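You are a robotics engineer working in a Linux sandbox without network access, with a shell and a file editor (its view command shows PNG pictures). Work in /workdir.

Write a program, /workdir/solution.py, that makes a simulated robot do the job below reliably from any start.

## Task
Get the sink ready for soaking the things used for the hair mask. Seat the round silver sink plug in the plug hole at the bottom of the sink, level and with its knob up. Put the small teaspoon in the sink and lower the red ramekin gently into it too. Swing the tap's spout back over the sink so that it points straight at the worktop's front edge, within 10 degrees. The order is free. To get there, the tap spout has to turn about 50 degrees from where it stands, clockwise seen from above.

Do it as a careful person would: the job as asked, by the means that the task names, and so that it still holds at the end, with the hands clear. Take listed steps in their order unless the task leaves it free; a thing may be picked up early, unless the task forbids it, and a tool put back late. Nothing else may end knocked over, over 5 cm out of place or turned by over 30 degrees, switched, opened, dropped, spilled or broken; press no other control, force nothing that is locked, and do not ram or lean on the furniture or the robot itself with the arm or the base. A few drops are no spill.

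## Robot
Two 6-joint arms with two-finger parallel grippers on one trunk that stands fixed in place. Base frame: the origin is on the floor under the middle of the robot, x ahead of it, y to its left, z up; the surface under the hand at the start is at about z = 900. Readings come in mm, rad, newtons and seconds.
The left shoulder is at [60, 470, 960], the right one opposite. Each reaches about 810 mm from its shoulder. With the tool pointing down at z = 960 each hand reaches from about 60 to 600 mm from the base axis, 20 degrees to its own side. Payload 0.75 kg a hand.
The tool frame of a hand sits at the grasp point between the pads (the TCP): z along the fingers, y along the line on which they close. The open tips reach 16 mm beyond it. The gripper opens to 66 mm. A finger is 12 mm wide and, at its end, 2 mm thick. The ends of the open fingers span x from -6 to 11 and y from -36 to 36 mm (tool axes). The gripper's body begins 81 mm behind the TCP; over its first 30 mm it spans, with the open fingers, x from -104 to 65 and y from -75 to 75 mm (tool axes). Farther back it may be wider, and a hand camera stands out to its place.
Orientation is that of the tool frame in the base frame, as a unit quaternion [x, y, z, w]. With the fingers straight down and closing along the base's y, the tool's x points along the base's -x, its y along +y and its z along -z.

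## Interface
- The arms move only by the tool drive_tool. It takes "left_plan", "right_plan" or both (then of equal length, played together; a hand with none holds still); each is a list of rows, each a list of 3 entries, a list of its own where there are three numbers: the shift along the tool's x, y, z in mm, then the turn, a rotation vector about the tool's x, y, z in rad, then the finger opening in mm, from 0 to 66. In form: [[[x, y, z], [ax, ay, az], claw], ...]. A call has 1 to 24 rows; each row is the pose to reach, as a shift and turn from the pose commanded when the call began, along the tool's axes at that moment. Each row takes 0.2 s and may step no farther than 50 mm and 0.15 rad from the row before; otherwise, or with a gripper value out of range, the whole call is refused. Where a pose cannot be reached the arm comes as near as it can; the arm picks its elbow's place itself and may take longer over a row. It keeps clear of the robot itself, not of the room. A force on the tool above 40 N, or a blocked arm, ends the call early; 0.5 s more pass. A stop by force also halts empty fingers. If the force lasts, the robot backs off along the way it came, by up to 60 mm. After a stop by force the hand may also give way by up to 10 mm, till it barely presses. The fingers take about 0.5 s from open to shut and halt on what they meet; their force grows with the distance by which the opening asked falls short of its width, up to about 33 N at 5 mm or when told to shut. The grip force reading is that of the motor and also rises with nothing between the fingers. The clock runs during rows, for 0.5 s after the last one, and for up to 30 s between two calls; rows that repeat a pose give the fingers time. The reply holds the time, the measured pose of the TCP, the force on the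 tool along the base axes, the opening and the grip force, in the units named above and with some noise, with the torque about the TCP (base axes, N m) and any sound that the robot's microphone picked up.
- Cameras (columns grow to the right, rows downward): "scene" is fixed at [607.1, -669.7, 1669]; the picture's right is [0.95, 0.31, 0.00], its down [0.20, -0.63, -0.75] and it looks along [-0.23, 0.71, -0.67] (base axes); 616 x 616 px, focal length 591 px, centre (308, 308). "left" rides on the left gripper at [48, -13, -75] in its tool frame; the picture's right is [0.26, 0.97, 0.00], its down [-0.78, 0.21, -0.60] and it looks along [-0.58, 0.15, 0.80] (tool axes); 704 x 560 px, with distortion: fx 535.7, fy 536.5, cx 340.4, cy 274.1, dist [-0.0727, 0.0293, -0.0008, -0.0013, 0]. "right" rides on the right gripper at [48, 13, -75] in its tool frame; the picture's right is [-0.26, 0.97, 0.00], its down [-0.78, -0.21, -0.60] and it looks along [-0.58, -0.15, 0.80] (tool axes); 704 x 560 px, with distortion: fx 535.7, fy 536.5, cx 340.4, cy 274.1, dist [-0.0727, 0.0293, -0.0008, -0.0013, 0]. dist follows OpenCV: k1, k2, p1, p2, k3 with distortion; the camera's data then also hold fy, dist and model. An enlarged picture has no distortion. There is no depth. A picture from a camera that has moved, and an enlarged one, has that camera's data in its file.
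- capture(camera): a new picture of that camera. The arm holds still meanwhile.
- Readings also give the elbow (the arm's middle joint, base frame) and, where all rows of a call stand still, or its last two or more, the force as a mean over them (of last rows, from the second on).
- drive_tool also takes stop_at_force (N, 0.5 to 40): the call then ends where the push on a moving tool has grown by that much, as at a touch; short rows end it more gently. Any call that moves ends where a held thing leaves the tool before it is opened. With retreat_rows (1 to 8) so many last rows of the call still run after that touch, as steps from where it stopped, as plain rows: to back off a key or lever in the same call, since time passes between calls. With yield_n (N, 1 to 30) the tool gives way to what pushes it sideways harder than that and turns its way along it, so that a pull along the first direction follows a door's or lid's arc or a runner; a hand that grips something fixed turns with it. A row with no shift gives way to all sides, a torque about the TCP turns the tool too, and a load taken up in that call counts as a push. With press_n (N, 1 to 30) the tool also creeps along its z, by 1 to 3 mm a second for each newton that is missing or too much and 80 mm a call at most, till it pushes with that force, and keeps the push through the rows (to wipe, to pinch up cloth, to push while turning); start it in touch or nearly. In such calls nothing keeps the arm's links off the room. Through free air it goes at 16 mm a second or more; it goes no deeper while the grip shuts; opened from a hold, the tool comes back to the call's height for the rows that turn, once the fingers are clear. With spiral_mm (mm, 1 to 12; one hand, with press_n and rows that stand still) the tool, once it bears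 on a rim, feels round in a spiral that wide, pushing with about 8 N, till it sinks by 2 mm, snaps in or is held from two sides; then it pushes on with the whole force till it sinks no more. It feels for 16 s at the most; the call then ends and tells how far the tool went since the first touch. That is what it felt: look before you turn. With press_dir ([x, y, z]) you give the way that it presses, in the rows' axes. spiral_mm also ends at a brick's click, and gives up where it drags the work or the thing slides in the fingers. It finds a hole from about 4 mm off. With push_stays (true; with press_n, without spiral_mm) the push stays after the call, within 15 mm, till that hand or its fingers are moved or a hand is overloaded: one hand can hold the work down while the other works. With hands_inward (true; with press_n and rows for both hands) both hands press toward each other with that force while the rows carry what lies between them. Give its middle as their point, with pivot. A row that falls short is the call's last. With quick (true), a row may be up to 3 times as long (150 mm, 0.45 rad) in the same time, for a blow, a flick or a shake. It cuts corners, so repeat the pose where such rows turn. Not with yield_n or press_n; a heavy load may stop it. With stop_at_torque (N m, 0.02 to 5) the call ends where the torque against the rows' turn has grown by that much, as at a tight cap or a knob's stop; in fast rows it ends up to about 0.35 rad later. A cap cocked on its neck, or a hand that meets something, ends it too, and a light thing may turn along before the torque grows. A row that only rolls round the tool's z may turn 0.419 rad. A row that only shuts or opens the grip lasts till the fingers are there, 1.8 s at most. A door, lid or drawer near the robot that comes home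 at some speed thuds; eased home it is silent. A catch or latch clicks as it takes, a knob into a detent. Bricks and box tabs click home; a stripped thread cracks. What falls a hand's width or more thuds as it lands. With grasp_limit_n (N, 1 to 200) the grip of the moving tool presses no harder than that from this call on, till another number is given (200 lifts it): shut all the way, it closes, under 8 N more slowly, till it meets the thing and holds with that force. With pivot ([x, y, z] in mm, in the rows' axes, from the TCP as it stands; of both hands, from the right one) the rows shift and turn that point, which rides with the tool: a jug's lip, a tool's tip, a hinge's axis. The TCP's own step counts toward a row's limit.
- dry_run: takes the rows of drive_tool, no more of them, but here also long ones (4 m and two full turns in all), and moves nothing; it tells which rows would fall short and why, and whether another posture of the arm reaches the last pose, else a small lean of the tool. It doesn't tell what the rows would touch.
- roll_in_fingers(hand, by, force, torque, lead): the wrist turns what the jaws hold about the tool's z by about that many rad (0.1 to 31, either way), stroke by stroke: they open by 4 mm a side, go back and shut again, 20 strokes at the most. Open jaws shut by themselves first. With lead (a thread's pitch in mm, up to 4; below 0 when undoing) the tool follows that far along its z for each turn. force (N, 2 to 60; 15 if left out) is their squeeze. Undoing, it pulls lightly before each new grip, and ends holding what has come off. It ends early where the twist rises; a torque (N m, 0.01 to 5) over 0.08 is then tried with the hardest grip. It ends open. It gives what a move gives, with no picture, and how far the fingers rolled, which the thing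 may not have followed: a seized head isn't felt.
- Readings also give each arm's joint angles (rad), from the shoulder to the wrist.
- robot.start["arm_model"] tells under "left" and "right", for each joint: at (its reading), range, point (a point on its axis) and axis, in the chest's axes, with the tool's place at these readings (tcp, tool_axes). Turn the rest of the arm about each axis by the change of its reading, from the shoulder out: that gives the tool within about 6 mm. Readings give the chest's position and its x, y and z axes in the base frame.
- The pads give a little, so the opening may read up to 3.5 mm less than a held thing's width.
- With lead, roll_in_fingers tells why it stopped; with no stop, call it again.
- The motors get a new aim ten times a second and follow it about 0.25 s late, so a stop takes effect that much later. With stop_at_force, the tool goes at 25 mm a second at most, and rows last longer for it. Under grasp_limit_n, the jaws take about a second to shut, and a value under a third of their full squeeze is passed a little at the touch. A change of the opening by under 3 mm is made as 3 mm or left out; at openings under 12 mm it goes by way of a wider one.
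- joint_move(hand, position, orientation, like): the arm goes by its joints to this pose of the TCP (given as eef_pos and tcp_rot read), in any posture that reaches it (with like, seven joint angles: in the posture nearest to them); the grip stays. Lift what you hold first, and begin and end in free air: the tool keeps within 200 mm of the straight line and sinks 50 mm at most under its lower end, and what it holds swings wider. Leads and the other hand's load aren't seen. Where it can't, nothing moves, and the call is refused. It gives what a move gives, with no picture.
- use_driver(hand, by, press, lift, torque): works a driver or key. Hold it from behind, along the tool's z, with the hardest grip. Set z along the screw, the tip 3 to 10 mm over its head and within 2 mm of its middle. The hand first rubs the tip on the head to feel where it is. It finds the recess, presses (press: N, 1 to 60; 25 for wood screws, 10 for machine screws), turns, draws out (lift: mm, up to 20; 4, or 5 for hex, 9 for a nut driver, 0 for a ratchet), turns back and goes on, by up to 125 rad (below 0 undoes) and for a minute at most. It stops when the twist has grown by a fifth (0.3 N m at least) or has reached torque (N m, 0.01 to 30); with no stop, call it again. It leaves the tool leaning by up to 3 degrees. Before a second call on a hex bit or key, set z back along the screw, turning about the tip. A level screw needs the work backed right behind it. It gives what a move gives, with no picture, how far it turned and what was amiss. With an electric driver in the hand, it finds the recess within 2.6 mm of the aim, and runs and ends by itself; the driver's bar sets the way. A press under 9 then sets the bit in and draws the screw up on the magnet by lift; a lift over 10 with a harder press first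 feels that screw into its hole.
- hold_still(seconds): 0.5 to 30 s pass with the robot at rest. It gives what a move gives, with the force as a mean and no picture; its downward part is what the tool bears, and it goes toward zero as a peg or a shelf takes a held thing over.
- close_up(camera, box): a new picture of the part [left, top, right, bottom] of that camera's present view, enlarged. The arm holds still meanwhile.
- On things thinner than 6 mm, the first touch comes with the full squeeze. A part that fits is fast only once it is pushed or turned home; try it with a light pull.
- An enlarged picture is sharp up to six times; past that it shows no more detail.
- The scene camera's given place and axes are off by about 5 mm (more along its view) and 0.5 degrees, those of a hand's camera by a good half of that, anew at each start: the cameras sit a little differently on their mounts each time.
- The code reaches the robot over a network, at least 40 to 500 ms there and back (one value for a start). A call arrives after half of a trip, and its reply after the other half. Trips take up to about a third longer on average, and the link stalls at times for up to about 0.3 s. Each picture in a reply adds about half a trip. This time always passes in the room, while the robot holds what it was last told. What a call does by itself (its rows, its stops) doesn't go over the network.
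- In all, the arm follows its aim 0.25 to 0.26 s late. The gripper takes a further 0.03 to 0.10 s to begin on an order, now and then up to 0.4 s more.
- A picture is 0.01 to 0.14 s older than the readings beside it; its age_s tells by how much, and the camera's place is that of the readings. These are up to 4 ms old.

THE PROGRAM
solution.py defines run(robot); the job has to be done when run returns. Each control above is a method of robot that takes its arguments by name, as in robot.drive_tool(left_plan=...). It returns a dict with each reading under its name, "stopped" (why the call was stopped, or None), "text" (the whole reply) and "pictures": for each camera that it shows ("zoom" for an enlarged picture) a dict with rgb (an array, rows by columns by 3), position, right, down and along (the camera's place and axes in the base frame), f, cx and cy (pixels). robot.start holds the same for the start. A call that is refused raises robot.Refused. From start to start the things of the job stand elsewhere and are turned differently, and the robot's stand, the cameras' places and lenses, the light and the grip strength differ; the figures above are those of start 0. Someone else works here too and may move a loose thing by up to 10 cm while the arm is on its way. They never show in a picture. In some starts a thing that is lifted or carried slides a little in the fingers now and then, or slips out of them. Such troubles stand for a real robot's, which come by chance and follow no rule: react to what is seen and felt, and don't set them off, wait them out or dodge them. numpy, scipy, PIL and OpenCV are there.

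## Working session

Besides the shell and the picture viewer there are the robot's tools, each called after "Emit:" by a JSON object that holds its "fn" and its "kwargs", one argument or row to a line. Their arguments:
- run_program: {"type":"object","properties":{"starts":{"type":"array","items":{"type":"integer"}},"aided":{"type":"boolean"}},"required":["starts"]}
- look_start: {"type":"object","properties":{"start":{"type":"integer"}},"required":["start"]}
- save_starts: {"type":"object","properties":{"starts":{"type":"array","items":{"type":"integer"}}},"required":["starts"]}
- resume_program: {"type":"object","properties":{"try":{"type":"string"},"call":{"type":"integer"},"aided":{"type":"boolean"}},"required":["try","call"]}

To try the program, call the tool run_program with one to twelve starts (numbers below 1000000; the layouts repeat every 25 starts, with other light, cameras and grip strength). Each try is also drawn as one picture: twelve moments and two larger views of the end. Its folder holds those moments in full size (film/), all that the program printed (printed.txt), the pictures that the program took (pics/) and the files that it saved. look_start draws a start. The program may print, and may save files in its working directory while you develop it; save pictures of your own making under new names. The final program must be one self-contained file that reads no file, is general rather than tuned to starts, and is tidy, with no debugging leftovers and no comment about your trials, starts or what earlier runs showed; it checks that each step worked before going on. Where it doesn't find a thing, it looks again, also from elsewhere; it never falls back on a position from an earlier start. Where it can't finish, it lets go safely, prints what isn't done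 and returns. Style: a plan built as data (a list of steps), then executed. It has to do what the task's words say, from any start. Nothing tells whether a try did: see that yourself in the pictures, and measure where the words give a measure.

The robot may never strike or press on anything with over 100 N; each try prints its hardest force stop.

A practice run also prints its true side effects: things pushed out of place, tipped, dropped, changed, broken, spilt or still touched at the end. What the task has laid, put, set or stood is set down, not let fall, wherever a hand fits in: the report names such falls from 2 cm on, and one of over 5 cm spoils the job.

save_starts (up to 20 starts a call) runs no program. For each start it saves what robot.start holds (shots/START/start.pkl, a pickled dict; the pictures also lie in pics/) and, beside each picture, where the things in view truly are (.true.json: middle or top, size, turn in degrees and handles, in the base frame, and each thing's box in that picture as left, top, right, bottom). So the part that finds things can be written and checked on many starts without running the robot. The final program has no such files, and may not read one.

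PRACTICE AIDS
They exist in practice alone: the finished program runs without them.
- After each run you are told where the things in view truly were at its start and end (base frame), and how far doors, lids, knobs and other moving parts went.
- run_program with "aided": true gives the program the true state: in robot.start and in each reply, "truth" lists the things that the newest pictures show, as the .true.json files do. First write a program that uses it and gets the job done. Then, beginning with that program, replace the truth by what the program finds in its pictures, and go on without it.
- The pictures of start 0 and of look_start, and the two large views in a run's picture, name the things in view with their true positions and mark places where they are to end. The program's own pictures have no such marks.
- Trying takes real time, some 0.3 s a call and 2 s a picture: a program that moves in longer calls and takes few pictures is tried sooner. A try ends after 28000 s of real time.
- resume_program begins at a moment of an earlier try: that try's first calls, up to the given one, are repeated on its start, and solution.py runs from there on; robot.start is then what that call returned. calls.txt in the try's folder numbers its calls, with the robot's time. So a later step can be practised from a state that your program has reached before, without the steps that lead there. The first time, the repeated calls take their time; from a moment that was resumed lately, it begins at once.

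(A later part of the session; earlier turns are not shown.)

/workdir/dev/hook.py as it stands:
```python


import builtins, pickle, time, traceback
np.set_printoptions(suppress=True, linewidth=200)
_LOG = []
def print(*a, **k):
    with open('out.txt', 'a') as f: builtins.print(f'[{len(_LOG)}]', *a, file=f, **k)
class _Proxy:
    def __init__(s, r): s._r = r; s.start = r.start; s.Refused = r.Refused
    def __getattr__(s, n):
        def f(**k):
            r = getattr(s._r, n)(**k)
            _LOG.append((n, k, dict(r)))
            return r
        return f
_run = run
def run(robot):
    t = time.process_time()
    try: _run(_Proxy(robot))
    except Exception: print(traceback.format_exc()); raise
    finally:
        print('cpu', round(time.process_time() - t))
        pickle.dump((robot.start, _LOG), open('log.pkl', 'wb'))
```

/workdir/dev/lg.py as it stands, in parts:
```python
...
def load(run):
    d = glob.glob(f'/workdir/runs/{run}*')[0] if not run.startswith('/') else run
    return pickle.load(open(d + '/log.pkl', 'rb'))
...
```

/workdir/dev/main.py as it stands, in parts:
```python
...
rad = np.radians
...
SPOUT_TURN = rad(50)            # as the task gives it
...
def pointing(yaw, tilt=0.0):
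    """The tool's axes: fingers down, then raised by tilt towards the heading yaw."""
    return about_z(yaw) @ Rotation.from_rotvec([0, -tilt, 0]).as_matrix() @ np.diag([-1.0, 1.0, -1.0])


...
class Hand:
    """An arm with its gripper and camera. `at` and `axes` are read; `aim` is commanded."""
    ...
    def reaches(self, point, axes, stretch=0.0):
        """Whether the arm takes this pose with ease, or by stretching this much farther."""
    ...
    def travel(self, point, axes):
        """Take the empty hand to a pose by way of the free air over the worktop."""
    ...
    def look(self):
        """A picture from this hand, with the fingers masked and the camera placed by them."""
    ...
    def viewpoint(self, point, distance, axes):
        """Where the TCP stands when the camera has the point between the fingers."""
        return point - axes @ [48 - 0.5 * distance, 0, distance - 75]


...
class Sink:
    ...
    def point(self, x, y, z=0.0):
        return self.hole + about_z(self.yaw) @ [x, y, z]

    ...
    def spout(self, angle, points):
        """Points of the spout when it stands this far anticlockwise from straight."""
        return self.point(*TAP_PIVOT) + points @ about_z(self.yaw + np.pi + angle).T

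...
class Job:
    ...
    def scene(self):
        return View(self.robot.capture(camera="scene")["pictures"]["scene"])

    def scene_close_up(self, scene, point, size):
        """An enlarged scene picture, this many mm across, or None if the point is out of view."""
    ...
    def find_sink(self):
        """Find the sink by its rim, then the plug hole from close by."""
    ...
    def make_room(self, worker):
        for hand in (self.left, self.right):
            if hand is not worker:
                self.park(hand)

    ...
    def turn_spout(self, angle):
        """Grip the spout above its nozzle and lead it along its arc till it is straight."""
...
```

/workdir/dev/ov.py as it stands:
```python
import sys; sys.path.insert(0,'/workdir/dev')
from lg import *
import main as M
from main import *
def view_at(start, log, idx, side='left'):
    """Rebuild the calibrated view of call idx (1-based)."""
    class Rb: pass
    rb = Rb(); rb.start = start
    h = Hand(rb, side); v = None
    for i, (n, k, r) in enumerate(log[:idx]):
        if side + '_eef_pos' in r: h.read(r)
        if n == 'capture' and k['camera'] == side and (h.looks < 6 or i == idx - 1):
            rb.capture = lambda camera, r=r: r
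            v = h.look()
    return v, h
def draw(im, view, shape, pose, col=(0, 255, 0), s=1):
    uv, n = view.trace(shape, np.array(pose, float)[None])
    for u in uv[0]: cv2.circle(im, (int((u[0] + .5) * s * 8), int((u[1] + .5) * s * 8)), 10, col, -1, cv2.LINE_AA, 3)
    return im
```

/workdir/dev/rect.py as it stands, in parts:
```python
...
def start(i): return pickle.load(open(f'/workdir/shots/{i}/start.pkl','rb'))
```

```bash
cd /workdir && sed -n 310,520p dev/main.py
```

```text
# ---------------------------------------------------------------- one arm

class Hand:
    """An arm with its gripper and camera. `at` and `axes` are read; `aim` is commanded."""

    def __init__(self, robot, side):
        self.robot, self.side = robot, side
        self.sign = 1 if side == "left" else -1
        self.shoulder = np.add(robot.start["chest position"], robot.start["arm_model"][side]["point"][1])
        self.read(robot.start)
        self.home = self.aim = (self.at, pointing(*self.attitude(self.at, self.axes)))
        self.gap = OPEN
        self.holding = False
        self.brightest, self.camera_shift, self.looks = 0, np.zeros(3), 0

    def read(self, reply):
        self.at = np.array(reply[f"{self.side}_eef_pos"], float)
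        self.axes = Rotation.from_quat(reply[f"{self.side}_tcp_rot"]).as_matrix()
        self.force = np.array(reply[f"{self.side}_wrist_force"], float)
        self.opening = reply[f"{self.side}_opening"]

    def heading(self, point):
        return bearing(point - self.shoulder)

    def reaches(self, point, axes, stretch=0.0):
        """Whether the arm takes this pose with ease, or by stretching this much farther."""
        wrist = point - HAND_LENGTH * axes[:, 2] - self.shoulder
        span = np.linalg.norm(wrist)
        if span > WRIST_REACH + stretch:
            return False
        slope, fold = np.arccos(wrist[2] / span), np.arccos(span / (2 * LINK_LENGTH))
        bend = np.pi - np.arctan2(axes[:, 2] @ about_z(bearing(wrist))[:, 0], -axes[2, 2]) - slope - fold
        margin = stretch / LINK_LENGTH
        return slope - fold <= MAX_LEAN + margin and WRIST_BEND[0] - margin <= bend <= WRIST_BEND[1] + margin

    def facing(self, point):
        """The tool's axes for holding something upright from the side."""
        options = [pointing(self.heading(point), rad(tilt)) for tilt in range(60, 83)]
        return next((axes for axes in options if self.reaches(point, axes)), options[-1])

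    def attitude(self, point, axes):
        """The tool's heading, within half a turn of the arm's, and its tilt."""
        yaw = self.heading(point) + wrap(bearing(axes[:, 1]) - np.pi / 2 - self.heading(point))
        return np.array([yaw, np.arctan2(axes[:, 2] @ about_z(yaw)[:, 0], -axes[2, 2])])

    def within_reach(self, point, axes):
        """The point, drawn in level towards the shoulder as far as is needed."""
        inward = -about_z(self.heading(point))[:, 0]
        return next((p for p in (point + d * inward for d in range(0, 300, 5)) if self.reaches(p, axes, 12)), point)

    def drive(self, poses):
        """Pass through commanded poses, one a row."""
        for first in range(0, len(poses), 24):
            part = poses[first:first + 24]
            origin, axes = self.aim
            rows = [[((point - origin) @ axes).tolist(),
                     Rotation.from_matrix(axes.T @ turned).as_rotvec().tolist(), self.gap]
                    for point, turned in part]
            reply = self.robot.drive_tool(**{f"{self.side}_plan": rows})
            self.read(reply)
            self.aim = part[-1]
            stop = reply["stopped"] or ("out of reach" in reply["text"] and "the arm fell short")
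            if stop:
                self.aim = (self.at, self.axes)
                if "left the tool" not in stop:
                    raise Setback(stop)
                if self.holding:
                    self.holding = False
                    raise Slipped("it slipped out of the fingers")
                self.move(*poses[-1])
                return

    def move(self, point, axes=None, step=36.0):
        """Go straight to a pose, starting and ending softly."""
        axes = self.aim[1] if axes is None else axes
        if not self.reaches(point, axes, 32):
            raise Setback("the place is out of reach")
        origin, start = self.aim[0], self.attitude(*self.aim)
        turn = self.attitude(point, axes) - start
        rows = max(np.linalg.norm(point - origin) / step, np.linalg.norm(turn) / 0.12)
        share = np.linspace(0, 1, int(np.ceil(1.5 * rows + 1e-6)) + 1)[1:]
        self.drive([(origin + s * (point - origin), pointing(*(start + s * turn)))
                    for s in share * share * (3 - 2 * share)])

    def nudge(self, shift, step=12.0):
        self.move(self.aim[0] + shift, step=step)

    def settle(self, point, across=1.5, height=2.5):
        """Work off what the soft joints leave between the tool and a point."""
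        for _ in range(7):
            error = point - self.at
            if apart(point, self.at) <= across and abs(error[2]) <= height:
                return
            if np.linalg.norm(self.aim[0] - self.at) > 30:
                raise Setback("the hand is held up")
            self.nudge(0.8 * error * [1, 1, abs(error[2]) > height])

    def rise(self, z):
        """Go up till the tool reads this height."""
        for _ in range(5):
            if self.at[2] > z - 3:
                return
            self.move(self.within_reach(self.aim[0] + (z - self.at[2] + 3) * UP, self.aim[1]), step=14)

    def travel(self, point, axes):
        """Take the empty hand to a pose by way of the free air over the worktop."""
        if apart(point, self.at) > 60:
            if self.at[2] < TRAVEL_Z - 15:
                self.move(self.within_reach(at_height(self.aim[0], TRAVEL_Z), self.aim[1]))
            if point[2] < TRAVEL_Z - 15:
                self.move(self.within_reach(at_height(point, TRAVEL_Z), axes), axes)
        self.move(point, axes)

    def feel_down(self, expected, press=0.0):
        """Step down till the tool stalls at about this height, aim deeper by press, then ease off."""
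        heights, free = [self.at[2]], []
        for _ in range(45):
            self.nudge(-2 * UP)
            heights.append(self.at[2])
            steps = 3 if self.at[2] < expected + 8 else 4
            pushing = self.force[2] > (np.median(free) + 7 if len(free) > 1 else 18)
            stalled = len(free) > 1 and len(heights) > steps and heights[-1 - steps] - heights[-1] < 1.6
            if pushing or stalled or self.at[2] - self.aim[0][2] > 20:
                if press:
                    self.nudge(-press * UP - 1.5 * about_z(self.heading(self.at))[:, 0], step=3)
                self.move(self.at, self.axes)
                return
            if self.at[2] < expected - 20:
                break
            if heights[-2] - heights[-1] > 1.2:
                free.append(self.force[2])
        raise Setback("no support was felt")

    def set_gap(self, gap):
        self.gap = gap
        self.holding = self.holding and gap == 0
        self.drive([self.aim] * 3)

    def grip(self, widths):
        """Shut the fingers; let go again unless they halt between these widths."""
        before = self.gap
        self.set_gap(0.0)
        width = self.opening
        if not widths[0] <= width <= widths[1]:
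            self.set_gap(before)
            raise Setback(f"the fingers shut to {width:.1f} mm")

    def look(self):
        """A picture from this hand, with the fingers masked and the camera placed by them."""
        view = View(self.robot.capture(camera=self.side)["pictures"][self.side])
        if self.opening > OPEN - 1 and self.looks < 6:
            self.calibrate(view)
        view.eye = view.eye + self.axes @ self.camera_shift
        for part, sign in itertools.product(FINGER_PARTS, (-1, 1)):
            corners = (np.array(part) + [0, self.opening / 2 - 1, 0]) * [1, sign, 1]
            view.hide(self.at + corners @ self.axes.T)
        return view

    def calibrate(self, view):
        """Find how the camera sits on its mount from where the dark fingertips show."""
        self.looks += 1
        self.brightest = np.maximum(self.brightest, view.rgb.astype(np.float32).mean(2))
        light = cv2.GaussianBlur(np.log(self.brightest + 15), (0, 0), 1.0)
        tips = np.vstack([outline([(x, y * self.sign, z) for x, z in finger], 50)
                          for finger, y in ((NEAR_FINGER, -OPEN / 2), (FAR_FINGER, OPEN / 2))])
        points = self.at + tips[:, :3] @ self.axes.T
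        outward = (view.project(points + tips[:, 3:6] @ self.axes.T) - view.project(points))[:, ::-1]
        outward *= [self.sign, -self.sign] / np.linalg.norm(outward, axis=1, keepdims=True)
        grid = np.array(list(itertools.product(range(-7, 8), range(-7, 8), range(-12, 13))))
        shift = np.zeros(3)
        for step, width in ((1.0, 4), (0.3, 2), (0.1, 1.5)):
            shifts = shift + step * grid
            uv = view.project(points - (shifts @ self.axes.T)[:, None])
            contrast = sample(light, uv + width * outward) - sample(light, uv - width * outward)
            shift = shifts[np.tanh(contrast / 0.4).mean(1).argmax()]
        self.camera_shift = shift

    def levelled(self, pose):
        """Where a level thing lies, with the lean taken out that the tool's reading gives it."""
        return self.at + Rotation.from_rotvec(-pose[3:] * [1, 1, 0]).apply(pose[:3] - self.at)

    def viewpoint(self, point, distance, axes):
        """Where the TCP stands when the camera has the point between the fingers."""
        return point - axes @ [48 - 0.5 * distance, 0, distance - 75]


# ---------------------------------------------------------------- the sink

class Sink:
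    def __init__(self, hole, yaw):
        self.hole, self.yaw = hole, yaw

    def point(self, x, y, z=0.0):
        return self.hole + about_z(self.yaw) @ [x, y, z]

    def local(self, points):
        return (points - self.hole) @ about_z(self.yaw)

    def inside(self, points, box):
        """How far points lie inside a box, seen from above."""
        x, y = self.local(points)[..., 0], self.local(points)[..., 1]
        return np.minimum(np.minimum(x - box[0], box[1] - x), np.minimum(y - box[2], box[3] - y))

    def holds(self, pose):
        return pose[2] < WORKTOP_Z - SINK_DEPTH / 2 and self.inside(pose[:3], BOWL) > 0

    def spout(self, angle, points):
        """Points of the spout when it stands this far anticlockwise from straight."""
        return self.point(*TAP_PIVOT) + points @ about_z(self.yaw + np.pi + angle).T
```

```bash
cd /workdir && sed -n 520,712p dev/main.py
```

```text
    def clearance(self, point, axes):
        """The gripper's least distance from the sink's walls, and from the spout on its way down."""
        hull = point + HULL @ axes.T
        walls = np.maximum(self.inside(hull, FLOOR), hull[:, 2] - WORKTOP_Z).min()
        spout = self.spout(SPOUT_TURN, SPOUT_AXIS)
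        return min(walls, np.linalg.norm((hull[:, None] - spout)[..., :2], axis=2).min() - 30)


# ---------------------------------------------------------------- the job

class Job:
    def __init__(self, robot):
        self.robot = robot
        self.left, self.right = Hand(robot, "left"), Hand(robot, "right")
        self.sink = None
        self.seen = {}

    # -- finding

    def scene(self):
        return View(self.robot.capture(camera="scene")["pictures"]["scene"])

    def scene_close_up(self, scene, point, size):
        """An enlarged scene picture, this many mm across, or None if the point is out of view."""
        uv, limits = scene.project(point), np.array(scene.rgb.shape[1::-1])
        half = min(size / 2 * scene.focal[0] / np.linalg.norm(point - scene.eye), limits.min() / 2)
        if np.any(np.abs(uv - limits / 2) > limits / 2 + half / 2):
            return None
        uv = np.clip(uv, half, limits - half)
        box = [int(c) for c in np.r_[uv - half, uv + half]]
        return View(self.robot.close_up(camera="scene", box=box)["pictures"]["zoom"])

    def look_at(self, hand, point, distance, tilts=(0, 10, 20, 30, 40)):
        """A picture of a point from the most upright pose that is free and within reach."""
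        for farther, tilt, swing in itertools.product((0, 80, 160), tilts, (0, 30, -30, 60, -60)):
            axes = pointing(hand.heading(point) + rad(swing), rad(tilt))
            place = hand.viewpoint(point, distance + farther, axes)
            if hand.reaches(place, axes) and (self.sink is None or self.sink.clearance(place, axes) > 15):
                hand.travel(place, axes)
                return hand.look()
        raise Setback("there is no free place to look from")

    def find_sink(self):
        """Find the sink by its rim, then the plug hole from close by."""
        middle, half = np.array([600.0, 200.0, WORKTOP_Z - SINK_DEPTH]), (250, 400)
        views = [self.scene] + [lambda y=y: self.look_at(self.left, np.array([480.0, y, WORKTOP_Z]), 360)
                                for y in (350, 200)]
        self.sink = None
        for take in views:
            view = take()
            guess = view.search(SINK_OUTLINE, middle, half, rad(np.arange(-20, 21, 2)), (1,), 1, step=4, least=0.4)[0]
            pose, value = view.fit(SINK_OUTLINE, guess, (4, 0.5, 0.002, 0.015), least=0.35)
            print(f"sink {pose.round(2)} {value:.2f}")
            if value > 0.35:
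                self.sink = Sink(at_height(pose, middle[2]), pose[5])
                if self.find_hole():
                    return
                self.sink = None
        raise Setback("the sink was not found")

    def find_hole(self):
        """Close in on the plug hole, with the hand held as it will be for the plug."""
        hand = self.left
        for distance, half in ((300, 60), (165, 30), (125, 15)):
            view = self.look_at(hand, self.sink.hole, distance, PLUG.tilts)
            guess = view.search(DRAIN_OUTLINE, self.sink.hole, (half, half), (0,), SCALES, 1)[0]
            pose, value = view.fit(DRAIN_OUTLINE, guess, (1.5, 4, 0.03, 0))
            print(f"hole {pose.round(2)} {value:.2f} {hand.levelled(pose).round(1)}")
            if value < 0.6:
                return False
            self.sink.hole = hand.levelled(pose)
        return True

    def worktop_patches(self):
        """The middles of the patches of worktop in front of the sink and beside it."""
        return [at_height(self.sink.point(x, y), WORKTOP_Z) for x, y in
                ((-280, 200), (-280, 30), (-280, -140), (-270, -310), (-270, -480), (-140, -340), (-140, -480))]

    def survey(self, things):
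        """Note where the scene camera shows these things on the worktop."""
        scene, best = self.scene(), {}
        for patch in self.worktop_patches():
            view = self.scene_close_up(scene, patch, 330)
            for thing in things if view else ():
                pose, value = view.find(thing, patch, (85, 95))
                if value > best.get(thing, 0.5):
                    best[thing], self.seen[thing] = value, at_level(pose, view, WORKTOP_Z)
        print("survey", [(t.name, self.seen[t].round(1), round(v, 2)) for t, v in best.items()])
        return set(best)

    def hand_for(self, thing, pose):
        return self.left if self.sink.holds(pose) or self.grasp(self.left, thing, pose) else self.right

    def confirm(self, thing, half=70):
        """Look from close by where the thing was last seen; tell whether it is there."""
        pose = self.seen[thing]
        support = self.sink.hole[2] if self.sink.holds(pose) else WORKTOP_Z
        point = at_height(pose, support)
        hand = self.hand_for(thing, pose)
        self.make_room(hand)
        view = self.look_at(hand, point + thing.height / 2 * UP, 230)
        pose, value = view.find(thing, point, (half, half))
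        print(f"confirm {thing.name} {pose.round(2)} {value:.2f}")
        if value > 0.6:
            self.seen[thing] = pose
        return value > 0.6

    def locate(self, thing):
        """Find a thing: where it was, in the scene picture, or by searching with the hands."""
        if thing in self.seen and self.confirm(thing):
            return
        last = self.seen.get(thing)
        self.make_room(None)
        if self.survey([thing]) and self.confirm(thing):
            return
        patches = self.worktop_patches() + [self.sink.point(x, y) for x in (-110, 50) for y in (-130, 0, 130)]
        if last is not None:
            patches.sort(key=lambda patch: apart(patch, last))
        for patch in patches:
            hand = self.left if apart(patch, self.left.shoulder) < 660 else self.right
            self.make_room(hand)
            try:
                view = self.look_at(hand, patch, 320)
            except Setback:
                continue
            pose, value = view.find(thing, patch, (110, 110))
            print(f"scan {patch.round()} {pose.round(2)} {value:.2f}")
            if value > 0.5:
                self.seen[thing] = pose
                if self.confirm(thing):
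                    return
        self.seen.pop(thing, None)
        raise Setback(f"the {thing.name} was not found")

    # -- handling

    def park(self, hand):
        if hand.gap != OPEN:
            hand.set_gap(OPEN)
        if np.linalg.norm(hand.at - hand.home[0]) > 30:
            hand.travel(*hand.home)

    def make_room(self, worker):
        for hand in (self.left, self.right):
            if hand is not worker:
                self.park(hand)

    @staticmethod
    def grip_place(hand, thing, pose, yaw, tilt):
        """The TCP's pose for holding a thing with the tool at this heading and tilt."""
        axes = pointing(yaw, tilt)
        foot = about_z(yaw if thing.is_round else pose[5]) @ np.multiply(thing.grip_point, [1, hand.sign, 1])
        return pose[:3] - foot - axes @ [4, 0, 16.5], axes

    def grasp(self, hand, thing, pose):
        """The most upright (heading, tilt) in which this hand can take the thing, or None."""
        straight = hand.heading(pose[:3])
        if not thing.is_round:
            turns = sorted((wrap(pose[5] - straight), wrap(pose[5] + np.pi - straight)), key=abs)
            turns = [turn for turn in turns if abs(turn) < rad(140)]
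        elif self.sink.holds(pose):
            turns = rad([0, 30, -30, 60, -60, 90, -90, 120, -120])
        else:
            turns = hand.sign * rad([0, 20, 40, 60])
        for tilt, turn in itertools.product(rad(thing.tilts), turns):
            place, axes = self.grip_place(hand, thing, pose, straight + turn, tilt)
            if hand.reaches(place, axes) and hand.reaches(place - thing.hover * axes[:, 2], axes) \
                    and (not self.sink.holds(pose) or self.sink.clearance(place, axes) > 8):
                return straight + turn, tilt
        return None

    def remeasure(self, hand, thing, half):
        """Measure the thing again from where the hand is."""
        pose = self.seen[thing]
        if not thing.is_round:
            pose = level_pose(at_height(pose, self.sink.hole[2] if self.sink.holds(pose) else WORKTOP_Z), pose[5])
        found, value = hand.look().find(thing, pose[:3], (half, half), pose[5] + rad(np.arange(-12, 13, 3)), False)
        print(f"near {thing.name} {found.round(2)} {value:.2f}")
        if value < 0.55:
            raise Setback(f"the {thing.name} is not where it was")
        self.seen[thing] = found
        return found

    def pick(self, hand, thing):
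        """Take the thing from where it was seen; returns its foot and its x axis in the tool frame."""
        pose = self.seen[thing]
        choice = self.grasp(hand, thing, pose)
        if choice is None:
            raise Setback(f"the {thing.name} is out of reach")
        yaw, tilt = choice
        print("grasp", hand.side, np.degrees([yaw - hand.heading(pose[:3]), tilt]).round())
        place, axes = self.grip_place(hand, thing, pose, yaw, tilt)
```

```bash
cd /workdir && for s in 2 5 1; do echo == $s; grep -h "spout\|swing\|Setback" runs/014_start$s/out.txt | cut -c1-150; done; cat /tmp/n.py; ls runs/014_start5 runs/014_start5/film
```

```text
== 2
[180] spout 50.3 [-1.37 -1.84 -8.68 -0.    0.    4.03] 0.92
[183] spout grip 22.1 [-1.  -1.4 -6.3]
[184] swing [44.3 45.6] 21.8 [ 3.7 -2.2 -0.3] [ 20.9 -10.9  12.8]
[185] swing [38.3 39.1] 21.1 [ 2.8 -1.2  0. ] [ 18.6 -10.9  14.7]
[186] swing [32.3 33.6] 20.2 [ 3.6 -2.9  0. ] [14.6 -7.2  8.8]
[187] swing [26.3 27.7] 19.7 [ 3.7 -3.4  0.1] [18.2 -8.  10.8]
[188] swing [20.3 21.8] 19.4 [ 3.9 -3.9  0.2] [17.6 -7.6 10.5]
[189] swing [14.3 15.7] 19.2 [ 3.4 -3.8 -0.1] [ 19.8 -10.   11.4]
[190] swing [ 8.3 10.1] 19.2 [ 2.6 -5.5 -0.5] [18.5 -9.8 13.6]
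[191] swing [2.3 4.2] 19.2 [ 2.4 -6.3 -0.5] [19.8 -8.2 11.5]
[192] swing [-2.   0.3] 19.2 [ 2.  -7.6 -0.5] [15.3 -8.5 11.6]
[198] spout -8.5 [ -6.16  -6.54 -12.25   0.01   0.     3.  ] 0.82
[201] spout grip 22.8 [-2.  -0.6 -3.8]
[202] swing [-2.5 -5. ] 22.8 [1.2 8.2 0.2] [-13.    6.9   0.3]
[203] swing [2.5 0.1] 22.8 [0.3 7.9 0. ] [-13.7   8.5   0.6]
[209] spout -6.9 [-11.58 -13.6  -20.81   0.     0.01   3.02] 0.78
[212] spout grip 22.8 [-0.9 -1.7 -3.9]
[213] swing [-0.9 -3.5] 22.8 [0.5 8.6 0.1] [-11.8   9.1   0.8]
[214] swing [2.6 0.7] 22.8 [ 0.4  6.4 -0.1] [-13.6   8.6   0.7]
[217] Setback while trying to swing the spout straight: the spout is still not straight
[222] spout -0.8 [-10.77  -9.52 -21.53  -0.     0.     3.13] 0.78
[222] Done: swing the spout straight
== 5
[62] Setback while trying to put the teaspoon in the sink: the teaspoon is not where it was
[193] spout 57.9 [-32.94  -3.92 -12.53  -0.02   0.     4.2 ] 0.50
[196] spout grip 14.0 [-1.2 -1.7 -3.6]
[197] swing [51.9 52.8] 14.3 [ 4.2  0.9 -5.4] [-0.3  2.7 -0.6]
[198] swing [45.9 47.3] 14.3 [ 6.  -0.1 -9.2] [16.6 -7.3  7.5]
[199] swing [39.9 41.3] 14.3 [  6.4  -0.3 -10.4] [ 24.2 -11.4  12. ]
[200] swing [33.9 34.8] 14.0 [  6.3   1.1 -10.2] [24.5 -9.3 11.1]
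[201] swing [27.9 28.7] 13.6 [  6.6   0.9 -10.5] [24.3 -9.  10.9]
[202] swing [21.9 22.6] 13.6 [  6.7   0.5 -10.6] [22.4 -7.6  9.1]
[203] swing [15.9 16.7] 13.3 [  6.4  -0.4 -10.8] [24.5 -8.  10.5]
[204] swing [ 9.9 11. ] 13.3 [  5.3  -2.5 -10.8] [25.5 -9.3  8.8]
[205] swing [3.9 5.6] 13.3 [  4.8  -5.  -11.2] [24.3 -7.8  8.5]
[206] swing [-1.7  0.2] 12.9 [  5.   -6.3 -11.3] [19.1 -6.6  3.7]
[212] spout -13.7 [ -9.94  -2.02 -11.88  -0.02  -0.     2.93] 0.51
[215] spout grip 22.8 [-2.3 -0.7 -0.7]
[216] swing [-7.7 -9.7] 22.8 [-0.2  6.6 -0.1] [-10.    6.4   0.4]
[217] swing [-1.7 -3.9] 22.8 [-0.4  7.4 -0.2] [-12.5   7.7   0. ]
[218] swing [2.2 0.2] 22.8 [-0.1  6.8 -0.2] [-12.9   8.3  -0.4]
[224] spout -6.8 [-10.28  -0.92 -15.27  -0.02  -0.     3.05] 0.52
[228] spout grip 22.0 [-0.1 -1.9 -1.3]
[229] swing [-0.8 -2.7] 21.7 [0.5 6.4 0.3] [-11.    6.3  -0.7]
[230] swing [1.9 0.4] 21.3 [0.3 5.2 0.2] [-9.9  7.7 -0.2]
[233] Setback while trying to swing the spout straight: the spout is still not straight
[238] spout -6.8 [-10.47  -0.49 -15.42  -0.02  -0.     3.05] 0.52
[241] spout grip 22.8 [-3.1 -2.3 -1.6]
[242] swing [-0.8 -3.2] 22.8 [-0.3  8.1  0. ] [-10.9   7.7   0.1]
[243] swing [2.4 0.6] 22.8 [ 0.4  6.1 -0.1] [-10.1   6.9   0.1]
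[249] spout -6.3 [ -9.62  -0.77 -15.92  -0.02  -0.     3.06] 0.51
[253] spout grip 22.0 [ 0.2  1.1 -1.2]
[254] swing [-0.3 -1.6] 21.7 [ 0.4  4.5 -0.2] [-11.8   7.3  -0.9]
[255] swing [1.4 0.1] 21.3 [-0.1  4.2  0.1] [-13.2   6.9  -0.6]
[261] spout -8.5 [ -9.4   -2.45 -13.83  -0.01  -0.     3.02] 0.51
[264] Setback while trying to swing the spout straight: stopped in row 3 (left hand): the force on the tool passed its limit at 40 N (the readings are
[269] spout 18.0 [-11.13   5.73  -0.58  -0.01   0.     3.49] 0.51
[274] spout grip 18.5 [3.9 5.7 4.3]
[275] swing [12.  12.4] 18.2 [ 3.2 -0.5  0.1] [18.  -8.9  8.5]
[276] swing [6.  5.6] 17.8 [ 3.8  1.9 -0.1] [22.2 -8.5 10.4]
[277] swing [0.4 0.9] 17.8 [ 3.1 -1.3 -0.4] [17.2 -7.4  4.9]
[283] spout -10.4 [ -9.13  -3.16 -12.61  -0.01  -0.     2.99] 0.50
[285] Setback while trying to swing the spout straight: stopped in row 10 (left hand): the force on the tool passed its limit at 40 N (the readings ar
[288] Not done: swing the spout straight
== 1
[115] Setback while trying to lower the red ramekin into the sink: the hand is held up
[164] spout 50.0 [-1.65 -7.82 -8.62 -0.01  0.01  4.01] 0.85
[167] spout grip 22.6 [-0.2  1.3 -4.6]
[168] swing [44.  45.1] 22.4 [ 3.  -2.1 -0.1] [ 20.  -11.5  12.1]
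[169] swing [38.  39.2] 22.0 [ 3.1 -2.9 -0.1] [18.3 -9.4 13.3]
[170] swing [32.  33.2] 21.1 [ 3. -3.  0.] [16.5 -9.7 12.8]
[171] swing [26.  26.9] 20.1 [ 2.6 -2.2 -0.2] [17.  -8.7 12. ]
[172] swing [20.  21.1] 19.8 [ 2.7 -2.8 -0.2] [18.4 -7.3 10.8]
[173] swing [14.  15.3] 19.4 [ 2.8 -3.9  0. ] [16.7 -9.8 11.5]
[174] swing [8.  9.6] 19.4 [ 2.8 -5.  -0.5] [17.8 -8.7 11.4]
[175] swing [2. 4.] 19.2 [ 2.2 -6.6 -0.5] [15.8 -7.9  9.6]
[176] swing [-2.   0.8] 19.0 [ 1.4 -9.5 -0.4] [11.8 -6.8  9.2]
[182] spout -1.2 [-2.46 -2.54 -9.06 -0.    0.01  3.12] 0.85
[182] Done: swing the spout straight
import sys,re; sys.path.insert(0,'/workdir/dev')
from ov import *
ims=[]
for run,idx in (('014_start5',(193,212,261,269)),('014_start2',(198,209))):
    start,log=load(run); txt=open(f'/workdir/runs/{run}/out.txt').read()
    hole=np.array([float(x) for x in re.findall(r'hole \[.*?\] \S+ \[(.*?)\]',txt)[-1].split()])
    yaw=float(re.search(r'sink \[(.*?)\]',txt)[1].split()[5])
    for i in idx:
        v=View(log[i-1][2]['pictures']['zoom']); im=v.rgb.copy()
        m=re.search(rf'\[{i}\] spout \S+ \[(.*?)\]',txt)
        draw(im,v,SPOUT_OUTLINE,np.array([float(x) for x in m[1].split()])+level_pose(Sink(hole,yaw).point(*TAP_PIVOT)))
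        cv2.putText(im,str(i),(5,30),0,1,(255,255,0),2); ims.append(cv2.resize(im,(500,500),interpolation=cv2.INTER_AREA))
cv2.imwrite('/tmp/a.png',np.vstack([np.hstack(ims[:3]),np.hstack(ims[3:])])[...,::-1])
runs/014_start5:
calls.txt
film
film.png
log.pkl
out.txt
pics
printed.txt
solution.py

runs/014_start5/film:
00_0s.png
01_16s.png
02_49s.png
03_73s.png
04_104s.png
05_148s.png
06_185s.png
07_264s.png
08_308s.png
09_355s.png
10_440s.png
11_455s.png
```

```bash
cd /workdir && cat shots/5/pics/*scene.true.json | head -c 2500; echo; python3 - <<'E'
import sys; sys.path.insert(0,'/workdir/dev')
from lg import *
s,log=load('006_start3') if False else (None,None)
import pickle
d=pickle.load(open('/workdir/runs/006_start3/log.pkl','rb'))
print(type(d), len(d))
try:
    for k in list(d)[-3:]:
        print(k, type(d[k]))
        print(str({a:b for a,b in d[k].items() if a=='truth'})[:1500])
except Exception as e: print(e)
import numpy as np
for i in range(25):
    st=pickle.load(open(f'/workdir/shots/{i}/start.pkl','rb'))
    print(i, np.round(st['pictures']['scene']['position']), np.round(st['chest position']), np.round(st['left_eef_pos']))
E
```

```text
{"time_s": 0.0, "things": [{"name": "plug", "centre": [275.0, 124.0, 913.0], "size": [68.0, 68.0, 27.0], "yaw": -9.0, "tilt": 0, "foot_top_z": [900.0, 927.0], "handles": [[275.0, 124.0, 922.0]], "box": [257, 342, 293, 366]}, {"name": "kitchen sink plug hole", "top": [575.0, 278.0, 730.0], "size": [24.0, 24.0], "yaw": -90.0}, {"name": "teaspoon", "centre": [277.0, 263.0, 908.0], "size": [140.0, 29.0, 14.0], "yaw": 43.0, "tilt": 1, "foot_top_z": [900.0, 916.0], "handles": [[263.0, 250.0, 907.0]], "box": [272, 307, 338, 327]}, {"name": "sink bowl", "centre": [547.0, 278.0, 742.0], "size": [468.0, 381.0, 316.0], "yaw": -90.0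, "tilt": 0, "foot_top_z": [584.0, 900.0], "box": [308, 277, 550, 436]}, {"name": "ramekin", "centre": [342.0, -146.0, 923.0], "size": [90.0, 88.0, 46.0], "yaw": 129.0, "tilt": 0, "foot_top_z": [900.0, 946.0], "box": [210, 413, 268, 471]}, {"name": "tap spout", "centre": [730.0, 218.0, 1172.0], "handles": [[658.0, 132.0, 1136.0]], "moves": "turns", "axis": [0.0, 0.0, 1.0], "pivot": [780.0, 278.0, 992.0], "now": 50.0, "shut_open": [0.0, 60.0], "box": [483, 196, 584, 302]}, {"name": "dish brush", "centre": [420.0, 625.0, 920.0], "size": [250.0, 50.0, 39.0], "yaw": 2.0, "tilt": 0, "foot_top_z": [900.0, 939.0], "handles": [[355.0, 622.0, 913.0]], "box": [371, 243, 479, 267]}, {"name": "ramekin", "centre": [550.0, -375.0, 923.0], "size": [90.0, 88.0, 46.0], "yaw": -90.0, "tilt": 0, "foot_top_z": [900.0, 946.0], "box": [266, 554, 338, 616]}, {"name": "silicone spatula", "centre": [518.0, -590.0, 906.0], "size": [266.0, 54.0, 13.0], "yaw": -87.0, "tilt": 0, "foot_top_z": [900.0, 913.0], "handles": [[515.0, -541.0, 907.0]]}, {"name": "kitchen scale tare button", "centre": [523.0, -281.0, 919.0], "handles": [[523.0, -281.0, 921.0]], "moves": "slides", "axis": [0.0, 0.0, -1.0], "now": -0.0, "shut_open": [0.0, 2.0], "box": [305, 533, 318, 544]}, {"name": "egg bowl", "centre": [675.0, -490.0, 934.0], "size": [150.0, 148.0, 68.0], "yaw": -90.0, "tilt": 0, "foot_top_z": [900.0, 968.0]}, {"name": "egg", "centre": [680.0, -469.0, 927.0], "size": [43.0, 43.0, 57.0], "yaw": 84.0, "tilt": 104, "foot_top_z": [891.0, 964.0]}, {"name": "egg", "centre": [680.0, -510.0, 928.0], "size": [43.0, 43.0, 57.0], "yaw": -83.0, "tilt": 96, "foot_top_z": [898.0, 958.0]}, {"name": "sponge", "centre": [650.0, 615.0, 916.0], "corners": [[699.0, 637.0, 903.0], [611.0, 652.0, 903.0], [601.0, 593.0, 917.0], [689.0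, 578.0, 929.0]], "top_z": 932.0, "box": [501, 254, 551, 288]}]}
<class 'tuple'> 2
tuple indices must be integers or slices, not dict
0 [ 607. -670. 1669.] [ -0.  -0. 960.] [ 301.  470. 1158.]
1 [ 644. -486. 1847.] [ -0.  -0. 960.] [ 301.  470. 1158.]
2 [-199.  391. 1672.] [  0.   0. 960.] [ 300.  470. 1158.]
3 [-126.  213. 1802.] [  0.  -0. 960.] [ 301.  471. 1158.]
4 [ 513. -862. 2041.] [  0.  -0. 960.] [ 301.  470. 1159.]
5 [ 828. -987. 1748.] [  0.   0. 960.] [ 300.  470. 1158.]
6 [-350.  334. 1539.] [ -0.  -0. 960.] [ 301.  470. 1158.]
7 [   3.  421. 1799.] [ -0.   0. 960.] [ 300.  470. 1158.]
8 [ 373. -721. 1670.] [ -0.   0. 960.] [ 301.  470. 1158.]
9 [ 261. -839. 2042.] [  0.   0. 960.] [ 300.  470. 1158.]
10 [-207.  396. 1664.] [ -0.  -0. 960.] [ 300.  470. 1159.]
11 [ 604. -680. 1678.] [  0.  -0. 960.] [ 300.  470. 1158.]
12 [-230.  228. 1797.] [ -0.   0. 960.] [ 300.  470. 1158.]
13 [-167.  330. 1772.] [ -0.   0. 960.] [ 300.  470. 1158.]
14 [ 624.  553. 1793.] [ -0.  -0. 960.] [ 300.  470. 1158.]
15 [ 444. -776. 1575.] [ -0.   0. 960.] [ 300.  470. 1158.]
16 [1009.  360. 1657.] [ -0.  -0. 960.] [ 300.  470. 1158.]
17 [ 553. -774. 1548.] [  0.  -0. 960.] [ 301.  470. 1158.]
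18 [ 521. -775. 2109.] [ -0.  -0. 960.] [ 300.  470. 1158.]
19 [ 685. -725. 1564.] [ -0.   0. 960.] [ 300.  470. 1158.]
20 [-260.  462. 1556.] [  0.   0. 960.] [ 301.  470. 1158.]
21 [-355.  366. 1563.] [ -0.  -0. 960.] [ 300.  470. 1158.]
22 [ 771.  479. 1786.] [ -0.  -0. 960.] [ 301.  470. 1158.]
23 [ 785. -803. 1975.] [ -0.   0. 960.] [ 300.  470. 1158.]
24 [ 347. -667. 1707.] [ -0.  -0. 960.] [ 301.  470. 1158.]
```

```bash
cd /workdir && cat > dev/t_spout.py <<'E'


VIEWS = [(0, 55, (110, -90, 410), 340), (0, 45, (110, -60, 400), 380), (-20, 45, (110, -40, 400), 380), (15, 40, (110, -60, 400), 380)]
def run(robot):
    job = Job(robot)
    job.find_sink()
    print("SINK", job.sink.hole.tolist(), job.sink.yaw)
    def shots(tag):
        job.make_room(None)
        v = job.scene_close_up(job.scene(), job.sink.spout(SPOUT_TURN / 2, np.array([95.0, 0, 410])), 420)
        print("SHOT", tag, "scene", v is not None)
        for n, (yaw, tilt, target, d) in enumerate(VIEWS):
            axes = pointing(job.sink.yaw + rad(yaw), rad(tilt))
            p = job.left.viewpoint(job.sink.point(*target), d, axes)
            if not job.left.reaches(p, axes, 10):
                print("unreachable", n, p.round()); continue
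            job.left.travel(p, axes)
            job.left.look()
            print("SHOT", tag, n, True)
    shots("before")
    job.make_room(None)
    job.turn_spout(SPOUT_TURN)
    shots("after")
E
cat dev/main.py dev/t_spout.py dev/hook.py > solution.py; python3 - <<'E'
import sys; sys.path.insert(0,'/workdir/dev')
from main import *
import pickle
class Rb: start=pickle.load(open('/workdir/shots/0/start.pkl','rb'))
h=Hand(Rb,'left')
VIEWS = [(0, 55, (110, -90, 410), 340), (0, 45, (110, -60, 400), 380), (-20, 45, (110, -40, 400), 380), (15, 40, (110, -60, 400), 380)]
for hole in ((575,228),(575,278),(575,328),(625,328)):
    s=Sink(np.array([*hole,730.]),0)
    for yaw,tilt,t,d in VIEWS:
        ax=pointing(rad(yaw),rad(tilt)); p=h.viewpoint(s.point(*t),d,ax)
        print(hole,yaw,tilt,p.round(),h.reaches(p,ax),h.reaches(p,ax,10), (p-200*ax[:,2]).round())
E
```

```text
(575, 228) 0 55 [ 398.  138. 1192.] True True [ 234.  138. 1307.]
(575, 228) 0 45 [ 369.  168. 1245.] True True [ 228.  168. 1387.]
(575, 228) -20 45 [ 388.  296. 1245.] True True [ 255.  344. 1387.]
(575, 228) 15 40 [ 391.   89. 1272.] False False [ 266.   56. 1426.]
(575, 278) 0 55 [ 398.  188. 1192.] True True [ 234.  188. 1307.]
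(575, 278) 0 45 [ 369.  218. 1245.] True True [ 228.  218. 1387.]
(575, 278) -20 45 [ 388.  346. 1245.] True True [ 255.  394. 1387.]
(575, 278) 15 40 [ 391.  139. 1272.] False False [ 266.  106. 1426.]
(575, 328) 0 55 [ 398.  238. 1192.] True True [ 234.  238. 1307.]
(575, 328) 0 45 [ 369.  268. 1245.] True True [ 228.  268. 1387.]
(575, 328) -20 45 [ 388.  396. 1245.] True True [ 255.  444. 1387.]
(575, 328) 15 40 [ 391.  189. 1272.] False False [ 266.  156. 1426.]
(625, 328) 0 55 [ 448.  238. 1192.] True True [ 284.  238. 1307.]
(625, 328) 0 45 [ 419.  268. 1245.] True True [ 278.  268. 1387.]
(625, 328) -20 45 [ 438.  396. 1245.] True True [ 305.  444. 1387.]
(625, 328) 15 40 [ 441.  189. 1272.] False False [ 316.  156. 1426.]
```

```bash
cd /workdir && sed -i 's/(15, 40, (110, -60, 400), 380)/(10, 55, (110, -40, 380), 380)/' dev/t_spout.py && cat dev/main.py dev/t_spout.py dev/hook.py > solution.py
```

```text
(no output)
```

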